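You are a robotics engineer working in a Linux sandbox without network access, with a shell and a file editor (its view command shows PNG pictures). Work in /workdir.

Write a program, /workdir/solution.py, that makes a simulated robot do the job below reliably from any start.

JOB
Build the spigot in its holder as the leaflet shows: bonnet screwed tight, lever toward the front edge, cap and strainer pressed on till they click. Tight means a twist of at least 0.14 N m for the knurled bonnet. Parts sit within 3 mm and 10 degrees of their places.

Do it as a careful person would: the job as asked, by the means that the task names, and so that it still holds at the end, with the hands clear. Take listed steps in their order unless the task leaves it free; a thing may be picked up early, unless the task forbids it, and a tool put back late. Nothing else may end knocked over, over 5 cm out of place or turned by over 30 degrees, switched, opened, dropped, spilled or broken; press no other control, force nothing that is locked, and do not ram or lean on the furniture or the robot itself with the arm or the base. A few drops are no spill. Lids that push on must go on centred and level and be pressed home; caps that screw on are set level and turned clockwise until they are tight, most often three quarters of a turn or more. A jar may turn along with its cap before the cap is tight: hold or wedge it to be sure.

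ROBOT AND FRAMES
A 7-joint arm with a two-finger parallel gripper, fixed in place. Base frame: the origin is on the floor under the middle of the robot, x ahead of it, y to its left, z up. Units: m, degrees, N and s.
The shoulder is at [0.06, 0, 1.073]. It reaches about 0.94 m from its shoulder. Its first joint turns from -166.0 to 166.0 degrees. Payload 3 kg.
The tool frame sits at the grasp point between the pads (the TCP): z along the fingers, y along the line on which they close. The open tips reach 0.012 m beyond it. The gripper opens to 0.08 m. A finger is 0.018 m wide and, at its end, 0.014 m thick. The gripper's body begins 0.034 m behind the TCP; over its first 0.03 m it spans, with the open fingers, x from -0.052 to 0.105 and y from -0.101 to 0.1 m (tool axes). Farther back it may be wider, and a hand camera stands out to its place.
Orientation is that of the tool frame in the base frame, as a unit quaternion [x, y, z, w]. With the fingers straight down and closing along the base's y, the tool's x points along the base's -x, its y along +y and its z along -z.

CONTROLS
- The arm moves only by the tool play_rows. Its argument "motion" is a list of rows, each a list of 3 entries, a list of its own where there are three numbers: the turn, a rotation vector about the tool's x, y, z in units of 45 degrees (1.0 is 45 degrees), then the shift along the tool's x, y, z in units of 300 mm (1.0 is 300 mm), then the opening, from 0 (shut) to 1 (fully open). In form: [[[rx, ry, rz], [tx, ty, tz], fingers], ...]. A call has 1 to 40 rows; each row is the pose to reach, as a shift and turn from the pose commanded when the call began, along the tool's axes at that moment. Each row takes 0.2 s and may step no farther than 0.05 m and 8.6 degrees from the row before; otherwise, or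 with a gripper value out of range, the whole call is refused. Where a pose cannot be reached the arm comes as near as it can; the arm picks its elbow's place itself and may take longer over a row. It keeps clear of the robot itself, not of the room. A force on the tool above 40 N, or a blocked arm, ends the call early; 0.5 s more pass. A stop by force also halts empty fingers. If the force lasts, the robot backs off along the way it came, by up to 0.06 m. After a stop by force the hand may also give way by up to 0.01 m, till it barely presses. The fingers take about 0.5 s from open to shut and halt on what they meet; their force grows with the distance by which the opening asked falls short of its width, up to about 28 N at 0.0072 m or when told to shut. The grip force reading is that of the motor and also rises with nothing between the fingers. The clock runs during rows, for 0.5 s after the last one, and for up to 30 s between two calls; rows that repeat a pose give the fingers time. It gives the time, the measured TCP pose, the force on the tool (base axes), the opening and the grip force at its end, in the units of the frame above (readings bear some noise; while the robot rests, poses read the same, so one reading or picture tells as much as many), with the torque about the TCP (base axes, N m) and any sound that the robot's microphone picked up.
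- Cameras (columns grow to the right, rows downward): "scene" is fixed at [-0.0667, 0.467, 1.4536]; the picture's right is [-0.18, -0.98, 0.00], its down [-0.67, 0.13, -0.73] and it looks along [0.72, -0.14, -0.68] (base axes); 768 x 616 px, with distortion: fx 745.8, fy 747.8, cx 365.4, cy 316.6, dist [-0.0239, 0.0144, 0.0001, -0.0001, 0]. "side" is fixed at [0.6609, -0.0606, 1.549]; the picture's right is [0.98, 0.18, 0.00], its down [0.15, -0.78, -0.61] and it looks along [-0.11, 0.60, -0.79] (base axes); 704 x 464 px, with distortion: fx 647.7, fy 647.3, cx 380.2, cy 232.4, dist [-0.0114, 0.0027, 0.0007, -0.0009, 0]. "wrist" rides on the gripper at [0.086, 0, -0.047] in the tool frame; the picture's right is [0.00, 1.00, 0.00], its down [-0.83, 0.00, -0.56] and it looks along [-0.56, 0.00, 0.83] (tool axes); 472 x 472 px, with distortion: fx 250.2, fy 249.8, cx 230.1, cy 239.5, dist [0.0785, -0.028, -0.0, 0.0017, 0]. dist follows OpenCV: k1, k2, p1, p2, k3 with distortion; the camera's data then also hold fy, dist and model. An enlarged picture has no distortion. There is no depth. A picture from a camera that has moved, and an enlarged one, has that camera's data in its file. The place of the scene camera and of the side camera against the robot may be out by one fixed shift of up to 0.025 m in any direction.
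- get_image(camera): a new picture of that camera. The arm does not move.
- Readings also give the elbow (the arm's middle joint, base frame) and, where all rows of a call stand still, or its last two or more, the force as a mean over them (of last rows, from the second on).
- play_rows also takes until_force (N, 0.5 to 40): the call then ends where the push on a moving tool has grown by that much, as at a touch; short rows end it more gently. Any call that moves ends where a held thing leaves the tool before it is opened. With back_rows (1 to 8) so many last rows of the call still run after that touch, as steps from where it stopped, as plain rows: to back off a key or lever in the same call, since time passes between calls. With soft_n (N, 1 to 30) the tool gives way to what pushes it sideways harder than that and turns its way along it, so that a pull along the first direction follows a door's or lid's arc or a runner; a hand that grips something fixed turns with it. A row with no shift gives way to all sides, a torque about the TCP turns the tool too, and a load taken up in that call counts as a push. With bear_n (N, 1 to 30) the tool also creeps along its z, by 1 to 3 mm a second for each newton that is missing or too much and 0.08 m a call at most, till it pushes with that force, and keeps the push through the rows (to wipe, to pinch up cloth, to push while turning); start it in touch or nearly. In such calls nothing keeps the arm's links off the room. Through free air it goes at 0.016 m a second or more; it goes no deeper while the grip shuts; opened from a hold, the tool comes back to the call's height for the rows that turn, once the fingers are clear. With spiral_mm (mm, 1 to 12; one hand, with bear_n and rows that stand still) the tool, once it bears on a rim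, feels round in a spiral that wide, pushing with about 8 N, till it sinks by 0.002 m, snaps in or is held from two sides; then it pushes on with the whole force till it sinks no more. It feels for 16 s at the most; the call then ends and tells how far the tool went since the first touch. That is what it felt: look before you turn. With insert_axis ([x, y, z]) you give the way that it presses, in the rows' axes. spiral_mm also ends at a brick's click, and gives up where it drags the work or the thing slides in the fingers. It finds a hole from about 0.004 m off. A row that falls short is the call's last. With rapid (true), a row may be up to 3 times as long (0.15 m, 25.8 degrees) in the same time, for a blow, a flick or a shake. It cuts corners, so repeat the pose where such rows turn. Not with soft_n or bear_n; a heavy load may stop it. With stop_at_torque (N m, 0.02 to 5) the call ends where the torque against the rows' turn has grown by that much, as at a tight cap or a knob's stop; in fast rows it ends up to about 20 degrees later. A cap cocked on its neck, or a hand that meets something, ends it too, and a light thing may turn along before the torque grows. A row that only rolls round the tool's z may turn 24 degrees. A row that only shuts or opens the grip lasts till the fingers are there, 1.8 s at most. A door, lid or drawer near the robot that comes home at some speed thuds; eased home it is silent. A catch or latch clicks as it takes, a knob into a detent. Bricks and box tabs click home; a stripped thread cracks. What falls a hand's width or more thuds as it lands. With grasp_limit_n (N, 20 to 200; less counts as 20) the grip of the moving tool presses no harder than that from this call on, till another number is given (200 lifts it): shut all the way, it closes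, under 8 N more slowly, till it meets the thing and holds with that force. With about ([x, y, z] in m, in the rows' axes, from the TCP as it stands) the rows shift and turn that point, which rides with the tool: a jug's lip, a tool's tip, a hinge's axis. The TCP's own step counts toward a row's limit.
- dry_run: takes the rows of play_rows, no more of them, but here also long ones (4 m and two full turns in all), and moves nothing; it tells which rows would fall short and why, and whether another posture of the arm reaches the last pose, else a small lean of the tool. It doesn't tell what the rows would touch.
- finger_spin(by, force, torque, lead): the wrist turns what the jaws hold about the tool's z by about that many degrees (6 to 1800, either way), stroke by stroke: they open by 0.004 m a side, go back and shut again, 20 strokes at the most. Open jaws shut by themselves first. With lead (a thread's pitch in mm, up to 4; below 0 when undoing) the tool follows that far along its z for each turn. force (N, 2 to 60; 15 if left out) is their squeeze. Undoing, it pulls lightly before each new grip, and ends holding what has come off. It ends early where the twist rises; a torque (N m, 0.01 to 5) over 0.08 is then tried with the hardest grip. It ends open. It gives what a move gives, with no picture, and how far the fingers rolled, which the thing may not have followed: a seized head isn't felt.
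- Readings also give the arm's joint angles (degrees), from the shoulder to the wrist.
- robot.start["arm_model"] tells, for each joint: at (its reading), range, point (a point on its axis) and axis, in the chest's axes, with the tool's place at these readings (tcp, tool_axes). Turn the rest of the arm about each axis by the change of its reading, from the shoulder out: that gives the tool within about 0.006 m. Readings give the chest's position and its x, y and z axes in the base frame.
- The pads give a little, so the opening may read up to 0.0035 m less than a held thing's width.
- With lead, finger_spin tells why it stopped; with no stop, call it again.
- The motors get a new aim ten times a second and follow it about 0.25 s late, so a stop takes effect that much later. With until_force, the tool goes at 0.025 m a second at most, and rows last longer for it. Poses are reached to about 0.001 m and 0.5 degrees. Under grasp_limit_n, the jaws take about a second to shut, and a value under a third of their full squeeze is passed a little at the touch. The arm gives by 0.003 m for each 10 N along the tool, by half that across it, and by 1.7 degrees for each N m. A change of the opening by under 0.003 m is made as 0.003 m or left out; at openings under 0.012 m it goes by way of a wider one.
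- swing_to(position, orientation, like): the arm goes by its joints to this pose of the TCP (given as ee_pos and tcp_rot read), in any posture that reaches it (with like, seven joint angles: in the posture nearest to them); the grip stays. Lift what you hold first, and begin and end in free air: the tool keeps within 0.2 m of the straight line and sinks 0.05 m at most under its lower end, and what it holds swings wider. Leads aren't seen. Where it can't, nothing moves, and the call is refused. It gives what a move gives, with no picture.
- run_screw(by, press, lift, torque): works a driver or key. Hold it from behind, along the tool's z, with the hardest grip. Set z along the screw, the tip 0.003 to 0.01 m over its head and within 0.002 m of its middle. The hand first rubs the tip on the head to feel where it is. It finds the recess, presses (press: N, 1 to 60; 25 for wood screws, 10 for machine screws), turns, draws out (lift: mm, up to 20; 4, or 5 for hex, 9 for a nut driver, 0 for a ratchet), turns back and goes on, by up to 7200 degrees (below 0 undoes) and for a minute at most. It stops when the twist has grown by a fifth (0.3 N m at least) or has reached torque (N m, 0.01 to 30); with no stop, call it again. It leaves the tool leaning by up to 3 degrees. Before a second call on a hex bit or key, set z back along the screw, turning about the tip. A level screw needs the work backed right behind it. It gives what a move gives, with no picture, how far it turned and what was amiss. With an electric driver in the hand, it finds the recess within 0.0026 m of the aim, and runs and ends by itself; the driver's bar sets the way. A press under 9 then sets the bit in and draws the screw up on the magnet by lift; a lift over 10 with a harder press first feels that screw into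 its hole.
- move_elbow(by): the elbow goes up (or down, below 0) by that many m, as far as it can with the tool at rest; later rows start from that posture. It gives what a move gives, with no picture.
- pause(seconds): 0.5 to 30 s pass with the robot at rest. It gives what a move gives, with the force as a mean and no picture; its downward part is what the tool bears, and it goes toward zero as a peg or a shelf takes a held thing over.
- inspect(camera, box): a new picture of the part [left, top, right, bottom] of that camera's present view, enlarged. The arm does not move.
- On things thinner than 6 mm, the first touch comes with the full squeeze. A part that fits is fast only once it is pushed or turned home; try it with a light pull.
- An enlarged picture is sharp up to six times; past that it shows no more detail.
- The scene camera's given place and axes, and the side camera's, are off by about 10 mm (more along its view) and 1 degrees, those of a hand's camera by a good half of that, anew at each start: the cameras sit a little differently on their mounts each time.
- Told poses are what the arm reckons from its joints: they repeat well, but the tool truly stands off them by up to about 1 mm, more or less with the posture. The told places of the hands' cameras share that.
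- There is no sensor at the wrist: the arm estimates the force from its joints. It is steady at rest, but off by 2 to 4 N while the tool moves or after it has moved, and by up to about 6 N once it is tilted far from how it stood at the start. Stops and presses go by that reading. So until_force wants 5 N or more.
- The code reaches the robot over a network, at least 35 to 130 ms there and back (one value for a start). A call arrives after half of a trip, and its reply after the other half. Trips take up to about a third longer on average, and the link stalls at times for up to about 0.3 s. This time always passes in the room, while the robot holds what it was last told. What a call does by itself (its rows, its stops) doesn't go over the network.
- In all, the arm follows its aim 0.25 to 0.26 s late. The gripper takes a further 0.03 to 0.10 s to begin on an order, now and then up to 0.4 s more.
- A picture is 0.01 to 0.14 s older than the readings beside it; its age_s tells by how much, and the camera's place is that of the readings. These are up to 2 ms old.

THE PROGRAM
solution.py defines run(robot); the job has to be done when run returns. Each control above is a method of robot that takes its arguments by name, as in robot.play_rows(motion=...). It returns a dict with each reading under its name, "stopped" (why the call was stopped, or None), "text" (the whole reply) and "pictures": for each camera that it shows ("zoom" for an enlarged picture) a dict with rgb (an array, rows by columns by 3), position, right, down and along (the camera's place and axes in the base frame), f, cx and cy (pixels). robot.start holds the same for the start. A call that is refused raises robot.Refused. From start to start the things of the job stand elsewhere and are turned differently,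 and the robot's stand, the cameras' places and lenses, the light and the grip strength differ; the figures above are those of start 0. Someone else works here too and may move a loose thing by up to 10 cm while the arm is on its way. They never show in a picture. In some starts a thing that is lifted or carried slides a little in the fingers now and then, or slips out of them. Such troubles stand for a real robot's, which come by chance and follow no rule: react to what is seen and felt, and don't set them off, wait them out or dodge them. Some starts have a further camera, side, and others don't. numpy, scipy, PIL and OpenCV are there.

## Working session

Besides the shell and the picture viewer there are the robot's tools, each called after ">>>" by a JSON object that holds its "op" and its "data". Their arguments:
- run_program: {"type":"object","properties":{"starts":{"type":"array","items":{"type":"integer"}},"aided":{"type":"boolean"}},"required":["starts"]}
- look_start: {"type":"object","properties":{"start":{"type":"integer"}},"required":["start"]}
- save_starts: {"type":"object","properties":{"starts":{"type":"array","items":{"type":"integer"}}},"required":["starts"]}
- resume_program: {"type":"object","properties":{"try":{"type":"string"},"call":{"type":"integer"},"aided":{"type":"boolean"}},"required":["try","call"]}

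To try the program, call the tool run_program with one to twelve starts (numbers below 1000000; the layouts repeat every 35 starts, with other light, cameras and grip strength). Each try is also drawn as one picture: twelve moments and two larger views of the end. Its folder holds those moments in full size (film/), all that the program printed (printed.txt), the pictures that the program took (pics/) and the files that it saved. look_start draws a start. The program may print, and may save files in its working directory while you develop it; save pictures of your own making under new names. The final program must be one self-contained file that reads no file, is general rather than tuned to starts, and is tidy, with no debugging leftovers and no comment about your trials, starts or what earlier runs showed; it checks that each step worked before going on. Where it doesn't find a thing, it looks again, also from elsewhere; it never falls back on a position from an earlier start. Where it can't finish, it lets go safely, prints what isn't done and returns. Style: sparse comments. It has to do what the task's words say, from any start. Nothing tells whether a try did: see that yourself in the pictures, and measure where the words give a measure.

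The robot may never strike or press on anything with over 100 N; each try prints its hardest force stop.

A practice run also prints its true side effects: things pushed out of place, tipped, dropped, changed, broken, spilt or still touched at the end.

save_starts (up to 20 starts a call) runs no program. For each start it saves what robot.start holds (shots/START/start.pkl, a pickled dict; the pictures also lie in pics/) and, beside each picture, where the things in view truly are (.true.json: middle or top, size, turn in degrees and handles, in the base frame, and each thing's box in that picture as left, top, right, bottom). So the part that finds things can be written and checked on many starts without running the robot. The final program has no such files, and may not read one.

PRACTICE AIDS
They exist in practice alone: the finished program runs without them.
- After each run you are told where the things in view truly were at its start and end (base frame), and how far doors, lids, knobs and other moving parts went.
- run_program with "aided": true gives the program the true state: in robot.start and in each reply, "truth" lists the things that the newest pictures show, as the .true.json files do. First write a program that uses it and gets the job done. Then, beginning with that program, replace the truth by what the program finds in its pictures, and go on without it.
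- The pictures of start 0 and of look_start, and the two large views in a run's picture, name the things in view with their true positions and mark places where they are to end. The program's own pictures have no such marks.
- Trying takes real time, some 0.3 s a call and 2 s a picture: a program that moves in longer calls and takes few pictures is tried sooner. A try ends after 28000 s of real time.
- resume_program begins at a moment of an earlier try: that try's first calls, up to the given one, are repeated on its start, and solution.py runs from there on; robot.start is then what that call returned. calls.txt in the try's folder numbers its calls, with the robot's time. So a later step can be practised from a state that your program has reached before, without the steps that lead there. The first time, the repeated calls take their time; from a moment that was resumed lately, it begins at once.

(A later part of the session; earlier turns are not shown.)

```bash
cd /workdir && sed -n 1010,1420p solution.py
```

```text
        return min(least, self.clearance(links, 68, ignore)) if slack.min() > spare else -np.inf

    def route(self, A, B, opening, load=None):
        """The lowest way from A to B that goes up, across and down with room to spare, or None."""
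        need = max(min(self.gap([A, B], opening, load, enough=-3, spare=-2), 8) - 1.5, -3)
        for need, last, inward in (need, B, 0), (need, B @ shift(z=-40), 0), (need, B, 0.5), (min(need, 0.3), B, 0):
            for height in min(A[2, 3], last[2, 3]) + np.array([0, 15, 30, 50, 70, 90, 120, 160, 210, 280]):
                up, over = (shift(*max(height - T[2, 3], 0) * (Z + inward * unit((self.joints.shoulder - T[:3, 3]) * (1, 1, 0)))) @ T
                            for T in (A, last))
                across = [up] + self.joints.path(up, over, 15)
                ends = [T for a, b in ((A, up), (over, last), (last, B)) for T in self.joints.path(a, b, 15)]
                if self.gap(across, opening, load, enough=12) > 12 and self.gap(ends, opening, load, enough=need, spare=-2) > need:
                    legs = [self.joints.path(a, b, 30) for a, b in pairwise([A, up, over, last, B]) if not np.allclose(a, b)]
                    return [T for leg in legs for T in leg + leg[-1:]][:-1] or [B]
        return None


# ---------------------------------------------------------------- grasps

class Grip(NamedTuple):
    """A place where a part can be pinched."""
    width: float
    span: tuple             # the heights over which it is so wide
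    floor: float = -99.0    # the fingers keep above this height,
    pads: float = -99.0     # and their middle above this one
    turns: tuple = tuple(range(0, 360, 15))
    at: np.ndarray = np.eye(4)      # the frame, in the part's, for which all this holds
    cost: float = 0.0


class Part(NamedTuple):
    """Where a part goes and how it is held. It goes in along its own -z."""
    base: str               # what it goes into or onto
    seat: np.ndarray        # its pose in the base's frame
    period: int             # the turn about its z that leaves it alike; 0 for any
    mouth: float            # it meets the base this far from its seat,
    caught: float           # can't fall off from here on
    drop: float             # and is let go here
    grips: list
    force: float = 8.0      # the push with which it is put in


class Press(NamedTuple):
    """How the fingertips push a part home."""
    top: float              # the height on it that they bear on
    opening: float
    force: float
    aside: float = 0.0      # the tool's offset from its axis
    leaves: float = 0.0     # how far from its seat the fingers meet the base
    follow: float = 0.0     # how far they go aside to meet a part that sits askew


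class Hold(NamedTuple):
    lying: np.ndarray       # the part's pose, or one that looks alike
    grasp: np.ndarray       # the tool's pose in that frame
    grip: Grip
    across: bool = True     # the fingers close across the part's z, not along it

    @property
    def width(self):
        return self.grip.width

    def firm(self):
        """Whether enough of the part lies on the pads."""
        low, high = self.grip.span
        x, _, z = apply(inv(self.grasp) @ self.grip.at, np.linspace(low * Z, high * Z, 40)).T
        return not self.across or np.mean((abs(x) < 8.3) & (abs(z - PAD) < 8.3)) * (high - low) > 3.6


SIDE, OVER = turn(Y, 90), turn(X, 180)
PARTS = dict(
    body=Part("holder", shift(z=FLOOR), 360, 22, 5, 0,
              [Grip(34.1, (1, 35), 23.2, turns=(0, 15, 30, 150, 165, 180, 195, 210, 330, 345)),
               Grip(44.1, (25.6, 34), 26.3, turns=(90, 270), at=shift(5), cost=8),
               Grip(44.1, (25.6, 34), 26.3, turns=(90, 270), at=shift(6.2, 0, 35.1) @ OVER, cost=10),
               Grip(34.1, (1, 34), 20, turns=(0, 15, 165, 180, 195, 345), at=shift(z=35.1) @ OVER, cost=8),
               Grip(16.0, (30, 60), pads=42, at=SHANK, cost=14)]),
    liner=Part("body", shift(z=4), 90, 32, 28.8, 17.5, [Grip(26.0, (1, 29.5), 16)], force=13),
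    core=Part("liner", np.eye(4), 180, 32, 14, 0, [Grip(10.0, (30, 44.3), 34.2)]),
    seal=Part("core", shift(z=32.4), 0, 36, 29, 22, [Grip(25.7, (-2.3, 2.3), -5), Grip(25.7, (-2.3, 2.3), -1.9, cost=3)]),
    bonnet=Part("body", shift(z=27.5), 0, 43, 7.8, 6, [Grip(42.0, (0, 20), 7.5), Grip(42.0, (0, 20), pads=7, cost=4)]),
    lever=Part("core", shift(z=44.6), 360, 22, 7, 0,
               [Grip(width, (0, 12), 1.6, turns=(a, a + 180), at=shift(y=y), cost=1.5 * k)
                for k, (width, a, y) in enumerate([(19.9, 90, 0), (12, 90, -23), (61.9, 0, -21.1), (12, 90, -40)])]),
    cap=Part("core", shift(z=57.0), 0, 10, 4.5, 1.5, [Grip(17.0, (0, 12.4), 2), Grip(17.0, (0, 12.4), pads=2, cost=4)]),
    gasket=Part("body", SHANK @ shift(z=30.1), 0, 35, 29.2, 20, [Grip(31.8, (-3, 3), pads=0, cost=7), Grip(31.8, (-3, 4), -2.6, cost=12)]),
    strainer=Part("body", SHANK @ shift(z=47), 0, 16, 7, 0, [Grip(23.0, (0, 16), pads=13)], force=13))
PRESSES = dict(
    liner=[Press(30, 13, 26, leaves=1.5), Press(30, 16, 26, aside=18)],
    seal=[Press(2.35, 13, 24, follow=1.3)], cap=[Press(14.9, 0, 28)],
    gasket=[Press(3.05, 21, 10)], strainer=[Press(40, 0, 28, follow=9)])
CLICKING = "cap", "strainer"
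ON_SHANK = "gasket", "strainer"

RESTING = {name: [shift(z=-apply(T, SHAPES[name].corners)[:, 2].min()) @ T for T in ways] for name, ways in dict(
    body=[np.eye(4), turn(X, 90), turn(X, -90), OVER], liner=[np.eye(4), SIDE], core=[np.eye(4), SIDE],
    seal=[np.eye(4)], bonnet=[np.eye(4), SIDE, OVER], lever=[np.eye(4), SIDE], cap=[np.eye(4), SIDE, OVER],
    gasket=[SIDE, np.eye(4)], strainer=[SIDE, np.eye(4), OVER]).items()}
REVERSED = dict(seal=OVER, gasket=OVER, liner=shift(z=30) @ OVER, lever=shift(z=12) @ turn(Y, 180))
ON_REST = dict(seal=[shift(0, 56, 14.85)], gasket=[shift(z=21.85) @ SIDE],
               strainer=[shift(0, -56, 18.2) @ turn(Z, a) @ shift(x=-16) @ turn(Y, 93.4) for a in (0, 180)])


def attitudes(name):
    """Turns of a part that cover the ways in which it can come to lie."""
    if name in ("body", "lever"):
        tips = [np.eye(4)] + [turn(Y if name == "body" else X, a) for a in (-14, 14)]
        return [turn(Z, a) @ tip @ frame(T[:3, :3], 0 * X) for T in RESTING[name] for tip in tips for a in range(0, 360, 6)]
    return [turn(Z, a) @ turn(Y, polar) for polar in range(0, 91 if name in REVERSED else 181, 15)
            for a in np.linspace(0, 360, 1 + int(24 * np.sin(np.radians(polar))), endpoint=False)]


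TILTS = [k * a for a in (4, 10, 15, 20, 25, 29, 34, 40, 45, 52, 60, 70, 80, 90, 100, 110, 120, 135, 150, 165) for k in (1, -1)] + [0, 180]
OFF_CENTRE = [(0, 0), (0, -1.5), (0, -2.9), (0, -4), (0, -5), (4.5, 0), (-4.5, 0), (4.5, -2.5), (-4.5, -2.5)]
YAWS = [turn(Z, a) for a in range(0, 360, 20)]
PAD = 3.3       # the pads' middle lies this far beyond the TCP
PLAY = 8.0      # the fingers open this much wider than a part
HOVER = 5.0     # a part waits this far from the mouth of its base
BACK = shift(z=-45)


@cache
def touch(floor, azimuth, tilt, pads=-99.0):
    """The tool's pose, in a part's frame, with the pads astride its z and the fingers' lowest corner at floor."""
    reach = 8.7 * abs(np.cos(np.radians(tilt))) + 9 * abs(np.sin(np.radians(tilt)))
    return turn(Z, azimuth) @ shift(z=max(floor + reach, pads)) @ DOWN @ turn(Y, tilt) @ shift(z=-PAD)


def poke(top, azimuth, tilt):
    """The tool's pose, in a part's frame, with the fingertips, or their leading corners, on its z at top."""
    return turn(Z, azimuth) @ shift(z=top) @ DOWN @ turn(Y, tilt) @ shift(x=9 * np.sign(tilt), z=-12)


def cheapest(costs, extra):
    """The index with the least costs[k] + extra(k), or None. extra is slow and never below 0."""
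    best, least = None, np.inf
    for k in np.argsort(costs):
        if costs[k] >= least:
            break
        cost = costs[k] + extra(k)
        if cost < least:
            best, least = k, cost
    return best


def drops(part):
    """Where a part may be let go, each with a cost."""
    return [(part.drop + k * (part.caught - part.drop), 4 * k) for k in (0, 0.25, 0.5)]


def all_holds(name, lying):
    part, heights = PARTS[name], SHAPES[name].corners[:, 2]
    for T in [lying, lying @ REVERSED[name]] if name in REVERSED else [lying]:
        for grip in part.grips:
            yield from (Hold(T, grip.at @ touch(grip.floor, a, t, grip.pads), grip) for a in grip.turns for t in TILTS)
    # Taken by its wall the gasket stays round; a hold by the ends frees what has rolled against something.
    places = [(-19.4, 9), (19.4, 9)] if name == "gasket" else [(0, PAD)] * (name in ("liner", "core", "cap", "strainer"))
    ends, middle = Grip(np.ptp(heights), (0, 0), cost=4 * (name != "gasket")), shift(z=(heights.min() + heights.max()) / 2)
    yield from (Hold(lying, middle @ turn(Z, a) @ F @ shift(*place) @ turn(X, 90), ends, False)
                for place in places for F in (np.eye(4), OVER) for a in range(0, 360, 15))


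def releases(name, grasp, width):
    """The ways to leave a held part over the origin: (cost, its pose when let go, its pose once it has settled)."""
    shape, along, closing = SHAPES[name], grasp[:3, 2], grasp[:3, 1]
    size = np.ptp(shape.corners, axis=0)
    steady = np.degrees(np.arctan2(size[:2].min(), size[2]))

    def lying(down):
        y = unit(closing - down * (closing @ down))
        T = frame([np.cross(down, y), y, -down], 0 * X)
        return shift(*-apply(T, shape.middle)[:2], -apply(T, shape.corners)[:, 2].min()) @ T

    for rank, way in enumerate(RESTING[name]):
        sideways = abs(way[2, 2]) < 0.5
        down = unit(along * (1, 1, 0)) if sideways and name not in ("body", "lever") else -way[2, :3]
        down = -down if name in REVERSED and down @ along < 0 else down
        lean = between(down, along)
        for tip in (0, 9, 14, 19, 29) if abs(down @ closing) < 0.5 else ():
            if tip <= min(lean, 0.65 * (90 - steady) if sideways else 0.55 * steady) and lean - tip < 66:
                T = lying(turn(unit(np.cross(down, along)), tip)[:3, :3] @ down)
                up = (T @ grasp)[2]
                height = max(0.3 - up[3] - min((HAND @ up[:3]).min() - 3, (fingers(width + PLAY) @ up[:3]).min()), 0)
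                if height < 18:
                    yield 25 * rank + tip / 3 + height, shift(z=height) @ T, lying(down)


class Planner:
    """Chooses how to hold a part, so that the hand has room both where it lies and where it goes."""

    def __init__(self, room):
        self.room, self.tried, self.used, self.crowded = room, [], [], []

    def costs(self, poses):
        """How awkward each tool pose is for the arm."""
        poses, which = np.unique(np.reshape(poses, (-1, 4, 4)).round(4) + 0.0, axis=0, return_inverse=True)
        lean, cost = np.degrees(np.arccos(np.clip(-poses[:, 2, 2], -1, 1))), np.full(len(poses), np.inf)
        fair = np.flatnonzero((lean < 66) & (abs(poses[:, 2, 1]) < 0.72))
        if len(fair):
            slack = self.room.joints.solve(poses[fair])[0]
            roll = np.array([self.room.joints.roll(T) for T in poses[fair]])
            cost[fair] = (lean[fair] / 20) ** 1.5 + ((roll + 40) / 110) ** 2 + np.maximum(25 - slack, 0) / 7
            cost[fair[slack < 5]] = np.inf
        return cost[which.ravel()]

    def pick_cost(self, name, hold):
        """The cost of taking a part from where it lies."""
        tool, opening = hold.lying @ hold.grasp, hold.width + PLAY
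        way = [tool @ shift(z=-d) for d in (0, 12, 25, 45)]
        if not hold.firm() or self.room.gap(way, opening) < 0.7:
            return np.inf
        shut = self.room.gap([tool, shift(z=20) @ tool], max(hold.width - 5, 0), ignore=(name, "bench"))
        tight = max(8 - self.room.gap(way, opening, ignore=(name, "bench", "rest")), 0) / 2 + 2 * max(2 - shut, 0)
        return np.inf if shut < 0.7 else tight + 3 * sum(near(T, tool, 2, 12) for T in self.tried)

    def place_cost(self, name, tool, width, axis, need):
        """The cost of bringing a part along axis toward its seat, where the tool has that pose, and where to let go."""
        part = PARTS[name]
        for drop, cost in drops(part):
            way = [shift(*d * axis) @ tool for d in np.linspace(drop, part.mouth + HOVER, 5)]
            away = [way[0] @ shift(z=-d) for d in (0, 10, 25, 45)]
            gap = self.room.gap(way, width, ignore=(name,), enough=need)
            if gap > need and (gap := min(gap, self.room.gap(away, width + PLAY, ignore=(name,), enough=need))) > need:
                sightline = apply(way[0], np.linspace(1, 0.6, 6)[:, None] * MOUNT[:3, 3])
                tight = max(8 - self.room.gap(way, None, ignore=(name,)), 0) + max(14 - self.room.clearance(sightline, ignore=(name,)), 0)
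                return cost + tight / 3 + 2 * max(1.5 - gap, 0), drop
        return np.inf, None

    def holds(self, name, lying, tool):
        """The ways to hold a part that the arm can reach, and their costs from where the tool is."""
        holds = list(all_holds(name, lying))
        for hold, cost in zip(holds, self.costs([hold.lying @ hold.grasp for hold in holds])):
            if cost < np.inf:
                elsewhere = np.trace((hold.lying @ hold.grasp)[:3, :3].T @ tool[:3, :3]) < 2.93
                yield hold, cost + hold.grip.cost + 0.6 * elsewhere

    def choose(self, name, options, end_cost):
        """The best hold among options, each a hold, an end and a cost to which end_cost(hold, end) adds; or None."""
        picks, count = {}, len(OFF_CENTRE)

        def moved(i):
            hold, (x, z) = options[i // count][0], OFF_CENTRE[i % count]
            return hold._replace(grasp=hold.grasp @ shift(x * hold.across, 0, z))

        def extra(i):
            hold, end, _ = options[i // count]
            key = id(hold), i % count
            if key not in picks:
                picks[key] = self.pick_cost(name, moved(i))
            return picks[key] if picks[key] == np.inf else picks[key] + end_cost(moved(i), end)

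        best = cheapest(np.add.outer([cost for *_, cost in options], abs(np.array(OFF_CENTRE)).sum(1) / 3).ravel(), extra)
        return None if best is None else moved(best)

    def toward(self, name, lying, tool, ends):
        """The options for taking a part to any of the poses ends."""
        options = [(hold, T, cost) for hold, cost in self.holds(name, lying, tool) for T in ends]
        return [(hold, T, cost + more) for (hold, T, cost), more in zip(options, self.costs([T @ hold.grasp for hold, T, _ in options]))]

    def plan(self, name, lying, seat, tool):
        """The hold by which a part goes straight to its seat, or None."""
        known = {}

        def end_cost(hold, T):
            key = ((T @ hold.grasp).round(2) + 0.0).tobytes(), hold.width
            if key not in known:
                known[key] = self.place_cost(name, T @ hold.grasp, hold.width, seat[:3, 2], 0.6)[0]
            return known[key]

        return self.choose(name, self.toward(name, lying, tool, [seat @ turn(Z, a) for a in range(0, 360, PARTS[name].period or 15)]), end_cost)

    def deliver(self, name, seat, held, width):
        """For a part that is held so: the best of the poses alike to seat and where to let go, or None."""
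        seats = [seat @ turn(Z, a) for a in range(0, 360, PARTS[name].period or 5)]
        place = cache(lambda k: self.place_cost(name, seats[k] @ inv(held), width, seat[:3, 2], 0))
        best = cheapest(self.costs([T @ inv(held) for T in seats]), lambda k: place(k)[0])
        return None if best is None else (seats[best], place(best)[1])

    def roominess(self, name, places):
        """How well each of the places suits a part: clear of other things, in easy reach and away from the bench's edges."""
        room, holder = self.room, self.room.poses["holder"]
        others = [shape_of(other).distance(apply(inv(T), places + 5 * Z)) for other, T in room.poses.items() if other != name]
        reach = norm((places - room.joints.shoulder)[:, :2], axis=1)
        score = np.minimum(np.min(others, 0), 80) - np.maximum(abs(reach - 560) - 90, 0) / 3
        for point, radius in [(holder[:3, 3], 110)] + [(point, 160) for point in self.crowded]:
            score[norm(places - point, axis=1) < radius] -= 40
        return score - np.maximum(abs(apply(inv(holder), places)[:, :2] + (0, 25)) - (160, 120), 0).sum(1)

    def free_spots(self, name):
        places = apply(self.room.poses["holder"], grid((160, 120, 0), 20) - 25 * Y) * (1, 1, 0) + self.room.level * Z
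        return peaks(places, self.roominess(name, places) + 100, 0, 60, 3)

    def leave(self, name, grasp, width, spots):
        """For a part that is held so, the best of its releases on one of the spots; the cost is infinite if there is none."""
        ways = [(cost + 2 * k, shift(*spot) @ R @ T, shift(*spot) @ R @ settled)
                for cost, T, settled in releases(name, grasp, width) for k, spot in enumerate(spots) for R in YAWS]
        costs = np.add([way[0] for way in ways], self.costs([T @ grasp for _, T, _ in ways]))

        @cache
        def extra(k):
            tool = ways[k][1] @ grasp
            way = [tool @ shift(z=-d) for d in (0, 12, 25, 45)] + [shift(z=25) @ tool]
            gap = self.room.gap(way, width + PLAY, ignore=(name, "bench"), enough=2)
            return np.inf if gap < 2 else max(15 - gap, 0) / 2 + 10 * sum(near(T, ways[k][2], 30, 50) for T in self.used)

        best = cheapest(costs, extra)
        return (np.inf, None, None) if best is None else (costs[best] + extra(best), *ways[best][1:])

    def plan_aside(self, name, lying, tool):
        """The hold by which a part is moved to a free spot, the right way up if that can be, or None."""
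        spots, options = self.free_spots(name), []
        for hold, cost in self.holds(name, lying, tool):
            least = min((way[0] + (between(-Z, (way[1] @ hold.grasp)[:3, 2]) / 20) ** 1.5 for way in releases(name, hold.grasp, hold.width)), default=np.inf)
            options.append((hold, least, cost + least))
        return self.choose(name, options, lambda hold, least: max(self.leave(name, hold.grasp, hold.width, spots)[0] - least - 3, 0))

    def blocker(self, name, loose, tool):
        """A loose part that keeps the hand from another, or None."""
        room, lying = self.room.copy(), self.room.poses[name]
        for other in sorted(loose, key=lambda other: norm((room.poses[other] - lying)[:3, 3]))[:5]:
            del room.poses[other]
            if Planner(room).plan_aside(name, lying, tool):
                return other
        return None

    def plan_shove(self, name):
        """For a part that can't be taken: the shut fingers' pose behind it and their push into the open, or None."""
        room, skin = self.room, apply(self.room.poses[name], skin_of(name))
        foot = np.r_[skin.mean(0)[:2], skin[:, 2].min()]
        pushes = [70 * way for way in RING if room.clearance(np.vstack([skin + k * way for k in (15, 35, 55)]), ignore=(name, "bench")) > 0]
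        ways = [(shift(*foot + unit(push) * (((skin - foot) @ unit(push)).min() - 18)) @ touch(2, a, t), push)
                for push in pushes for a in range(0, 360, 30) for t in (0, 20, -20, 40, -40)]

        def extra(k):
            start, push = ways[k]
            end = shift(*push) @ start
            gap = min(room.gap([start, start @ shift(z=-20), start @ BACK], 0),
                      room.gap([shift(*push / 2) @ start, end, end @ BACK], 0, ignore=(name,)))
            return np.inf if gap < 1.5 else 3 * sum(near(T, start, 10, 30) for T in self.tried)

        if not ways:
            return None
        best = cheapest(self.costs([start for start, _ in ways]) - self.roominess(name, foot + [push for _, push in ways]) / 4, extra)
        return None if best is None else ways[best]

    def plan_shift(self, name, lying, goal, tool):
        """The hold by which a part on the holder is eased to a pose close by, or None."""
        def end_cost(hold, T):
            end = T @ hold.grasp
            return 0 if self.room.gap([end, end @ shift(z=-20), end @ BACK], hold.width + PLAY, ignore=(name,)) > 0.7 else np.inf

        return self.choose(name, [option for option in self.toward(name, lying, tool, [goal]) if option[0].across], end_cost)

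    def pressing(self, name, press, seat, short):
        """The tool's pose when it has pushed a part, now short of its seat, as far as that press goes, or None."""
        tools = [seat @ poke(press.top + press.leaves, a, t) @ shift(y=press.aside) for a in range(0, 360, 15) for t in TILTS if abs(t) <= 90]
        repeats = [2 * sum(near(T, tool, 6, 12) for T in self.tried) for tool in tools]
        ignore = (name, PARTS[name].base) if press.aside else (name,)

        def extra(k):
            way = [shift(*d * seat[:3, 2]) @ tools[k] for d in np.linspace(1.5, short + 4, 3)]
            away = [way[-1] @ BACK, way[-1] @ shift(z=-20)]
            gap = self.room.gap(way + away, press.opening, ignore=ignore)
            if gap < 0.5:
                return np.inf
            stretched = max(20 - self.room.joints.solve(away)[0].min(), 0)
            return max(1.5 - gap, 0) * 2 + max(10 - self.room.gap(way, None, ignore=ignore), 0) / 2 + stretched / 5

        best = cheapest(self.costs(tools) + repeats, extra)
        return None if best is None else tools[best]


def hemmed_in(room, tool):
    """The parts that would be out of the hand's way to their seats by the time that their turn comes."""
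    future = room.copy()
    for name, part in PARTS.items():
        seat = future.poses[part.base] @ part.seat
        if name in future.poses and Planner(future).plan(name, future.poses[name], seat, tool) is None:
            yield name
        future.poses[name] = seat


# ---------------------------------------------------------------- looking about

class Unfinished(Exception):
    """The job can't go on."""


    """A step went wrong and is worth another try."""


FOUND = 0.45    # the share of a thing's edges that a picture must show
COLOURS = dict(seal=(1.5, 1.1), cap=(0.1, -0.3), gasket=(-0.45, -0.25), grey=(0.15, 0.07), rest=(0.95, 0.42))


class Bench:
    """Looks the bench over and keeps track of what is where."""

    def __init__(self, robot):
        self.arm = Arm(robot)
        self.room = Room(self.arm.joints)
        self.poses = self.room.poses
        self.built, self.fallen, self.last_seen = [], set(), {}
        self.holding, self.held = None, None

    def aimed(self, point, distance, roll, tilt):
        """The tool pose whose camera looks at a point from a distance, with the last joint near roll."""
        T = turn(Z, heading(point - self.arm.joints.shoulder) - roll) @ DOWN @ turn(Y, tilt)
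        camera = T @ MOUNT
        return shift(*(point - distance * camera[:3, 2] - camera[:3, 3])) @ T
```

```bash
cd /workdir && sed -n 1420,1800p solution.py
```

```text
        return shift(*(point - distance * camera[:3, 2] - camera[:3, 3])) @ T

    def parking(self):
        """An easy pose for the arm, high over the bench."""
        shoulder = self.arm.joints.shoulder
        return shift(*shoulder[:2], TABLE + 310) @ turn(Z, heading(self.poses["holder"][:3, 3] - shoulder)) @ shift(500) @ turn(Z, 45) @ DOWN

    def soar(self, goal):
        """Goes up above all that stands on the bench, and on to a pose there."""
        arm = self.arm
        arm.move(shift(z=max(TABLE + 310 - arm.aim[2, 3], 0)) @ arm.aim, 40)
        arm.swing(goal)

    def go(self, goal):
        """Travels to a pose; where the arm gets stuck, it begins afresh from high up. False if it doesn't get there."""
        arm = self.arm
        for retry in False, True:
            load = apply(self.held, skin_of(self.holding)) if self.holding else None
            way = self.room.route(arm.aim, goal, max(arm.opening, arm.asked), load)
            if way is None:
                break
            stopped = arm.travel(way)
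            if near(arm.tool, goal, 4, 2):
                return True
            if retry or "held thing" in str(stopped):
                break
            self.soar(self.parking())
        return False

    def overlook(self, point, tilts=(34, 42, 50, 58, 66), rolls=(-160, -130)):
        """A wide picture of the bench round a point, from above all that stands there; None if out of reach."""
        arm = self.arm
        goals = [self.aimed(point, 405 / np.cos(np.radians(tilt - 34)), roll, tilt) for tilt in tilts for roll in rolls]
        for goal, slack in zip(goals, arm.joints.solve(goals)[0]):
            if slack > 12:
                arm.asked = 80
                if not ("leaflet" in self.poses and self.go(goal)):
                    self.soar(goal)
                return arm.look(point, 2000)
        return None

    def others(self, name):
        things = [(shape_of(other), T) for other, T in self.poses.items() if other != name]
        if self.holding not in (None, name):
            things.append((SHAPES[self.holding], self.arm.tool @ self.held))
        return things

    def sight(self, name, T, size=None):
        """A close picture of a thing, which knows what may hide parts of it."""
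        shape = shape_of(name)
        middle = apply(T, shape.middle)
        view = self.arm.look(middle, size or min(2 * shape.radius + 14, 190))
        view.screens = [(finger_shape(self.arm.opening), view.tool, 0.3)]
        view.screens += [(other, P, -0.1) for other, P in self.others(name)
                         if norm(apply(P, other.middle) - middle) < other.radius + shape.radius + 40]
        return view

    def coloured(self, name, view, at):
        """Which of the places at in a view have a part's colour."""
        tint = np.transpose([sample(channel, at) for channel in tints(view)[:2]]) - self.bench[:2]
        colours = np.array(list(COLOURS))[norm(tint[:, None] - list(COLOURS.values()), axis=2).argmin(1)]
        return colours == (name if name in COLOURS else "grey")

    def likeness(self, name, T, view, least=0.1):
        """How much of a part's near side has the part's colour in a view; 0 if less than the share least is in sight."""
        shape, points = SHAPES[name], apply(T, skin_of(name))
        facing = shape.distance(apply(inv(T), points - unit(view.eye - points))) < -0.4
        front = points[facing & ~hidden(points, view.eye, [(shape, T, -0.3)])]
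        seen = front[view.inside(view.project(front)) & ~hidden(front, view.eye, view.screens)]
        return self.coloured(name, view, view.project(seen)).mean() if len(seen) > least * len(front) else 0

    def credible(self, name, T, score, view, least=0.1):
        """Glossy parts mirror other colours, so the better the edges fit, the less is asked of the colour."""
        return score > 0.36 and self.likeness(name, T, view, least) > np.clip(1.1 - score, 0.3, 0.6)

    def vantage_points(self):
        """Where the holder seems to be in the fixed cameras' pictures, and then all round the robot."""
        shoulder = self.arm.joints.shoulder
        for camera, picture in self.arm.robot.start["pictures"].items():
            if camera != "wrist":
                yield from holder_spots(View(picture, told_pose(picture)), shoulder)[:2]
        for bearing in (0, 45, 90, -45, -90):
            yield apply(turn(Z, bearing), 600 * X) + (shoulder[0], shoulder[1], TABLE)

    def find_holder(self):
        for point in self.vantage_points():
            overview = self.overlook(point, (58, 50, 66, 42, 34))
            for spot in holder_spots(overview, self.arm.joints.shoulder)[:2] if overview else ():
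                view = self.sight("holder", shift(*spot), 190)
                guesses = [shift(*spot) @ turn(Z, yaw) for yaw in range(0, 180, 10)]
                T, score = search(SHAPES["holder"], guesses, [view], (30, 30, 0), 3, (30, 30, 10, 1, 1, 20))
                if score > 0.55:
                    self.poses["holder"] = arrow_first(view, T)
                    self.sightings, self.pads, self.leaflet_score = [(view, self.poses["holder"])], [], 0.3
                    self.learn_camera()
                    overview.pose = self.arm.camera(overview.tool)
                    self.bench = bench_tints(overview, self.poses["holder"])
                    return self.note_leaflet(overview)
        raise Unfinished("the holder was not found")

    def learn_camera(self):
        """Works out how the wrist camera sits on its mount from the open fingers and the views of the holder so far."""
        arm = self.arm
        if not self.pads:
            views = [arm.look(apply(arm.tool, (5, y, -4)), 52) for y in (-50, 50)]
            T, score = search(SHAPES["pads"], [arm.tool], views, (24, 24, 24), 1.5, (10, 10, 10, 1, 1, 1))
            self.pads = [(view, T) for view in views] * bool(score > 0.6)
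        arm.eye_error, self.poses["holder"], misfit = calibrate(self.sightings, self.pads, self.poses["holder"])
        self.room.level = self.poses["holder"][2, 3]
        return misfit

    def circle(self, point, count):
        """Takes the camera round a point, and yields at so many places."""
        for roll, tilt, distance in (-150, 5, 190), (-60, 5, 180), (40, 5, 190), (-100, 10, 220), (0, 10, 230), (-150, 25, 200), (-20, 34, 260):
            goal, self.arm.asked = self.aimed(point, distance, roll, tilt), 80
            if count and self.room.gap([goal], 80) > 15 and self.go(goal):
                count -= 1
                yield

    def circle_holder(self):
        """Close views of the holder from several sides make that exact."""
        for _ in self.circle(apply(self.poses["holder"], SHAPES["holder"].middle), 6):
            view = self.sight("holder", self.poses["holder"], 135)
            T, score = search(SHAPES["holder"], [self.poses["holder"]], [view], (6, 6, 4), 2, (10, 10, 10, 2, 2, 2), keep=2)
            if score > FOUND:
                self.sightings.append((view, T))
                if self.learn_camera() < 2.5 and len(self.sightings) > 3:
                    return
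        raise Unfinished("the wrist camera could not be matched to the holder")

    def note_leaflet(self, overview):
        T, score = find_leaflet(overview, self.poses["holder"])
        if score > self.leaflet_score:
            self.poses["leaflet"], self.leaflet_score = T, score

    def note_bottles(self, overview):
        for place in find_bottles(overview, self.poses["holder"]):
            known = [name for name, T in self.poses.items() if "bottle" in name and norm(T[:3, 3] - place) < 30]
            if known or self.room.clearance(place[None] + 5 * Z, ignore=("bench",)) > 20:
                self.poses[known[0] if known else f"bottle {place.round()}"] = shift(*place)

    def find_rest(self, overview):
        """The rest, and whichever of its parts are still wanted and lie on it."""
        shape, centre = SHAPES["rest"], overview.on_level(overview.centre, self.room.level)
        slack, before = (10, 10, 0.3, 0, 0, 10), self.poses.get("rest")
        T = before
        if T is None or refine(shape, T, [overview], slack, (3, 1.5))[1] < FOUND:
            T = search(shape, [shift(*centre) @ turn(Z, a) for a in range(0, 180, 6)], [overview], (300, 300, 0), 5, slack)[0]
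        view = self.sight("rest", T)
        view.screens = view.screens[:1]
        T, score = search(shape, [T], [view], (6, 6, 0), 2, slack)
        if not self.credible("rest", T, score, view) or norm(T[:3, 3] - self.poses["holder"][:3, 3]) > 330:
            return
        redness = tints(view)[1]
        self.poses["rest"] = T = max((T, T @ turn(Z, 180)), key=lambda P: P[:3, 0] @ before[:3, 0] if before is not None else
                                     sample(redness, view.project(apply(P, 9.5 * RING + (0, 56, 17.2)))).mean())
        moved = before is not None and abs(T - before).max() > 3
        for name, places in ON_REST.items():
            if name not in self.poses or moved and name not in self.built and near(self.poses[name], before @ places[0], 40, 181):
                view = self.sight(name, T @ places[0], 85)
                P, score = search(SHAPES[name], [T @ P for P in places], [view], (15, 15, 0), 1.5, (5, 5, 0.7, 3, 3, 3))
                if score > FOUND and self.credible(name, P, score, view, 0.4):
                    self.poses[name] = P

    def fits(self, view, spot, names, extent):
        """For each way in which one of the named parts can lie, its best fit round a spot: (score, name, pose)."""
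        foot = shift(spot[0], spot[1], self.room.level)
        for name in names:
            shape = SHAPES[name]
            for T in RESTING[name][:None if name in self.fallen else 1]:
                T = shift(*-apply(T, shape.middle) * (1, 1, 0)) @ T
                upright = abs(T[2, 2]) > 0.9
                yaws = range(0, (PARTS[name].period or 1) if upright else 360, 10)
                T, score = search(shape, [foot @ turn(Z, a) @ T for a in yaws], [view], (extent, extent, 0), 2, (10, 10, 0.7, 1, 1, 15))
                if score > 0.3 and upright and PARTS[name].period:
                    T, score = swivel(shape, T, [view], PARTS[name].period)
                if self.credible(name, T, score, view, 0.5) and self.room.clearance(apply(T, skin_of(name)), ignore=("bench",)) > -3:
                    yield score, name, T

    def identify(self, spot, names):
        """Takes a close picture of a spot, and a second of what shows there, and notes which of the named parts it is."""
        for extent in (36, 16):
            view = self.sight("body", shift(spot[0], spot[1], self.room.level - 10), 150)
            score, name, T = max(self.fits(view, spot, names, extent), key=lambda fit: fit[0], default=(0, None, None))
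            if not name:
                return
            spot = apply(T, SHAPES[name].middle)
            if score > 0.72:
                break
        if score > FOUND:
            self.poses[name] = T

    def examine(self, name, spot, guesses=()):
        """Looks round a spot from several sides for a part that may lie anyhow and on anything. True if it is there."""
        shape, centre = SHAPES[name], np.r_[spot[:2], self.room.level]
        views = [self.sight(name, shift(*centre + 20 * Z - shape.middle), 170) for _ in self.circle(centre + 20 * Z, 3)]
        screens, best, least = [view.screens for view in views], None, FOUND
        for view in views:
            view.screens = view.screens[:1]
        offsets = grid((36, 36, 60), 3) + 60 * Z
        room = np.min([offsets[:, 2]] + [other.distance(apply(inv(T), centre + offsets)) for other, T in self.others(name)], 0)
        turned = [shift(*centre) @ R @ shift(*-shape.middle) for R in attitudes(name)]
        heights = [centre[2] - apply(T, shape.corners)[:, 2].min() for T in turned]
        found = candidates(shape, [(T, offsets[(room > h / 2 - 1) & (room < h + 12)]) for T, h in zip(turned, heights)], views, 3, 10)
        tips = [shift(*shape.middle) @ turn(tip) @ shift(*-shape.middle) for tip in grid((9, 9, 0), 4.5)]
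        found = [P for T in found for P in candidates(shape, [(T @ tip, grid((4, 4, 4), 1)) for tip in tips], views, 1, 2)]
        for view, hiding in zip(views, screens):
            view.screens = hiding
        found = [refine(shape, T, views, (5, 5, 5, 12, 12, 12), (1.6, 1))[0] for T in found]
        found.sort(key=lambda T: -support(shape, T, views, reach=1))
        found = [T for k, T in enumerate(found) if not any(near(T, other, 1.5, 6) for other in found[:k])]
        for T in [*guesses, *found[:4]]:
            T = swivel(shape, T, views, PARTS[name].period)[0]
            T = refine(shape, T, views, (3, 3, 3, 6, 6, 6), (1.6, 0.8))[0]
            if (sunk := centre[2] - apply(T, shape.corners)[:, 2].min()) > 1:
                T = refine(shape, shift(z=sunk) @ T, views, (5, 5, 0.05, 0.5, 0.5, 6), (3.2, 1.6, 0.8))[0]
            singles = [(*refine(shape, T, [view], (0.6, 0.6, 0.6, 1, 1, 1), (0.8, 0.4, 0.25)), view) for view in views]
            overlap = max(-3 - self.room.clearance(apply(T, skin_of(name)), ignore=(name,)), 0)
            score = np.mean(sorted(score * self.credible(name, P, score, view) for P, score, view in singles)[-2:]) - overlap / 25
            if score > least:
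                best, least = T, score
        if best is not None:
            self.poses[name] = best
        return best is not None

    def missing(self):
        return [name for name in PARTS if name not in self.poses]

    def stations(self):
        points = apply(self.poses["holder"], [(140, -50, 0), (-200, -10, 0), (0, -140, 0), (0, 90, 0), (220, 40, 0)])
        return [(point, (-160, -130)) for point in points] + [(point, (-20, -60)) for point in points[:3]]

    def scan(self, point, rolls, effort):
        """Looks for the missing parts round a point. Returns the spots where something else seems to lie."""
        overview, tried = self.overlook(point, rolls=rolls), []
        if not overview:
            return []
        self.note_leaflet(overview)
        self.note_bottles(overview)
        if any(name not in self.poses for name in ON_REST):
            self.find_rest(overview)
        while True:
            known = self.others(None) + [(finger_shape(80), overview.tool)]
            spots = part_spots(overview, self.poses["holder"], known, 0.004 if effort else 0.012)
            fresh = [spot for spot in spots if all(norm(spot - other) > 22 for other in tried)]
            if not fresh or not self.missing() or len(tried) > 8 + effort:
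                return spots
            tried.append(fresh[0])
            self.identify(fresh[0], self.missing())

    def survey(self):
        """Looks the bench over on both sides of the holder, and from more places while a part is missing."""
        for k, station in enumerate(self.stations()):
            self.scan(*station, k)
            if k > 0 and not self.missing():
                return
            if k > 1:
                self.fallen.update(self.missing())

    def hunt(self, name):
        """Looks for a part that has gone astray, first round where it was last seen. True if it is found."""
        last, examined = np.r_[self.last_seen.get(name, self.poses["holder"][:3, 3])[:2], self.room.level], []
        for k, station in enumerate([(last, (-160, -130))] + self.stations()):
            spots = self.scan(*station, k)[:3]
            if name in self.poses and name in self.fallen:
                T = self.poses.pop(name)
                self.examine(name, apply(T, SHAPES[name].middle), [T])
            if name in self.poses:
                return True
            if k > 1:
                self.fallen.add(name)
            spots += [last, self.poses["holder"][:3, 3]]
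            spots += [apply(self.poses["rest"], y * Y) for y in (-56, 0, 56) if "rest" in self.poses]
            for spot in sorted(spots, key=lambda spot: norm(spot - last)) if name in self.fallen else ():
                if len(examined) < 14 and all(norm(spot - other) > 30 for other in examined):
                    examined.append(spot)
                    if self.examine(name, spot):
                        return True
        return False


# ---------------------------------------------------------------- taking and leaving parts

class Hands(Bench):

    def __init__(self, robot):
        super().__init__(robot)
        self.planner, self.width, self.squashed = Planner(self.room), 0.0, False

    def refit(self, name, extent):
        """Looks closely at a thing where it is thought to lie. Returns how far off it is, or None if it isn't there."""
        shape, before = SHAPES[name], self.poses[name]
        view = self.sight(name, before, 2 * shape.radius + 2 * extent + 6)
        if len(visible(shape, before, view)[0]) < 15:
            return 0
        upright = abs(before[2, 2]) > 0.999
        wobble = 0.2 if upright else 3
        slack = 5, 5, 0.5, wobble, wobble, 6
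        stayed, moved = refine(shape, before, [view], slack), search(shape, [before], [view], (extent, extent, 0), 1.5, slack, keep=6)
        T = max((stayed[0], stayed[1] + 0.04), moved, key=lambda fit: fit[1] * self.likeness(name, fit[0], view))[0]
        T, score = swivel(shape, T, [view], PARTS[name].period if name in PARTS else 0)
        if not self.credible(name, T, score, view):
            return None
        T = nudge(T, np.r_[0, 0, 0, np.degrees(np.cross(T[:3, 2] * T[2, 2], Z)) * upright], apply(T, shape.middle))
        self.poses[name] = shift(z=max(self.room.level - apply(T, shape.corners)[:, 2].min(), 0)) @ T
        return norm((T - before)[:3, 3])

    def confirm(self, name, extent):
        """Refits a part, and if it has shifted, what lies beside it. It is forgotten if it isn't there."""
        off = self.refit(name, extent)
        if name in self.built:
            return
        place = self.poses[name][:3, 3]
        if off is None:
            if norm(self.last_seen.get(name, 0) - place) < 15:
                self.fallen.add(name)
            self.last_seen[name] = self.poses.pop(name)[:3, 3]
            raise Again(f"the {name} is not where it was")
        for other in ("rest", *self.loose(name)) if off > 1.2 and extent > 5 else ():
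            if other in self.poses and SHAPES[other].distance(apply(inv(self.poses[other]), place[None]))[0] < 55:
                self.refit(other, extent)

    def loose(self, but):
        return [name for name in PARTS if name in self.poses and name not in self.built and name != but]

    def in_hand(self):
        """Measures how the part sits in the fingers."""
        arm, name = self.arm, self.holding
        if arm.opening < 0.5 * self.width or arm.reply["grasp_force"] < 1:
            self.lose()
        view = self.sight(name, arm.tool @ self.held, 2 * SHAPES[name].radius + 20)
        prior, axes = view.tool @ self.held, view.tool[:3, :3]
        if name == "gasket" and not self.squashed:
            # Seen edge on, the shading on its round wall would pass for its outline.
            step = 0.6 * view.scale(prior[:3, 3]) * view.edge_normal
            view.drop_edges(self.coloured(name, view, view.edge_at + step) & self.coloured(name, view, view.edge_at - step))
        if self.squashed:
            # The picture can't tell both a ring's width and its distance.
            starts, play = [(ring_shape(name, arm.opening + more), prior) for more in (0, 0.5, 1, 1.5, 2)], 0.02
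        else:
            starts, play = [(SHAPES[name], shift(*axes @ step) @ prior) for step in (0 * X, 3 * X, -3 * X, 3 * Z, -3 * Z)], 2
        fits = [(*refine(shape, T, [view], (play, 0.3, 2, 1, 4, 1.5), (2.5, 1.5, 0.8, 0.4, 0.25), prior, axes), shape) for shape, T in starts]
        T, score, shape = max(fits, key=lambda fit: fit[1])
        if score < FOUND:
            slid = [view.tool @ turn(Y, a) @ self.held for a in range(-30, 31, 6)]
            T, score = max((T, score), search(shape, slid, [view], (10, 10, 10), 2, (3, 3, 3, 4, 4, 4)), key=lambda fit: fit[1])
        if score > 0.3:
            self.held = inv(view.tool) @ T

    def lose(self):
        name, self.holding = self.holding, None
        self.fallen.add(name)
        self.last_seen[name] = self.arm.tool[:3, 3]
        raise Again(f"the {name} has left the fingers")

    def grasp(self, name, choose):
        """Shuts the fingers on a part by the hold that choose(its pose) gives. False if that gives none."""
        arm = self.arm
        for attempt in range(5):
            hold = choose(self.poses[name])
            if hold is None:
                return False
            self.poses[name], self.width, tool = hold.lying, hold.width, hold.lying @ hold.grasp
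            if attempt and near(arm.tool, tool @ BACK, 12, 16):
                break
            arm.asked = self.width + PLAY
            if not self.go(tool @ BACK):
                raise Again(f"the way to the {name} is not clear")
            self.confirm(name, 8)
        arm.asked = self.width + PLAY
        arm.move(tool @ BACK)
        self.planner.tried.append(tool)
        try:
            if arm.move(tool @ shift(z=-12), 8, until_force=8):
                raise Again(f"the fingers met something above the {name}")
            self.confirm(name, 3)
            end = shift(*(self.poses[name] - hold.lying)[:3, 3]) @ tool
            if arm.follow([end @ shift(z=-d) for d in (9, 5, 2.5, 1.5, 0.8, 0.3, 0)], until_force=8):
                raise Again(f"the fingers met something beside the {name}")
            lightly = hold.across and name == "gasket"
            arm.grip(self.width - 2.2 if lightly else 0)
```

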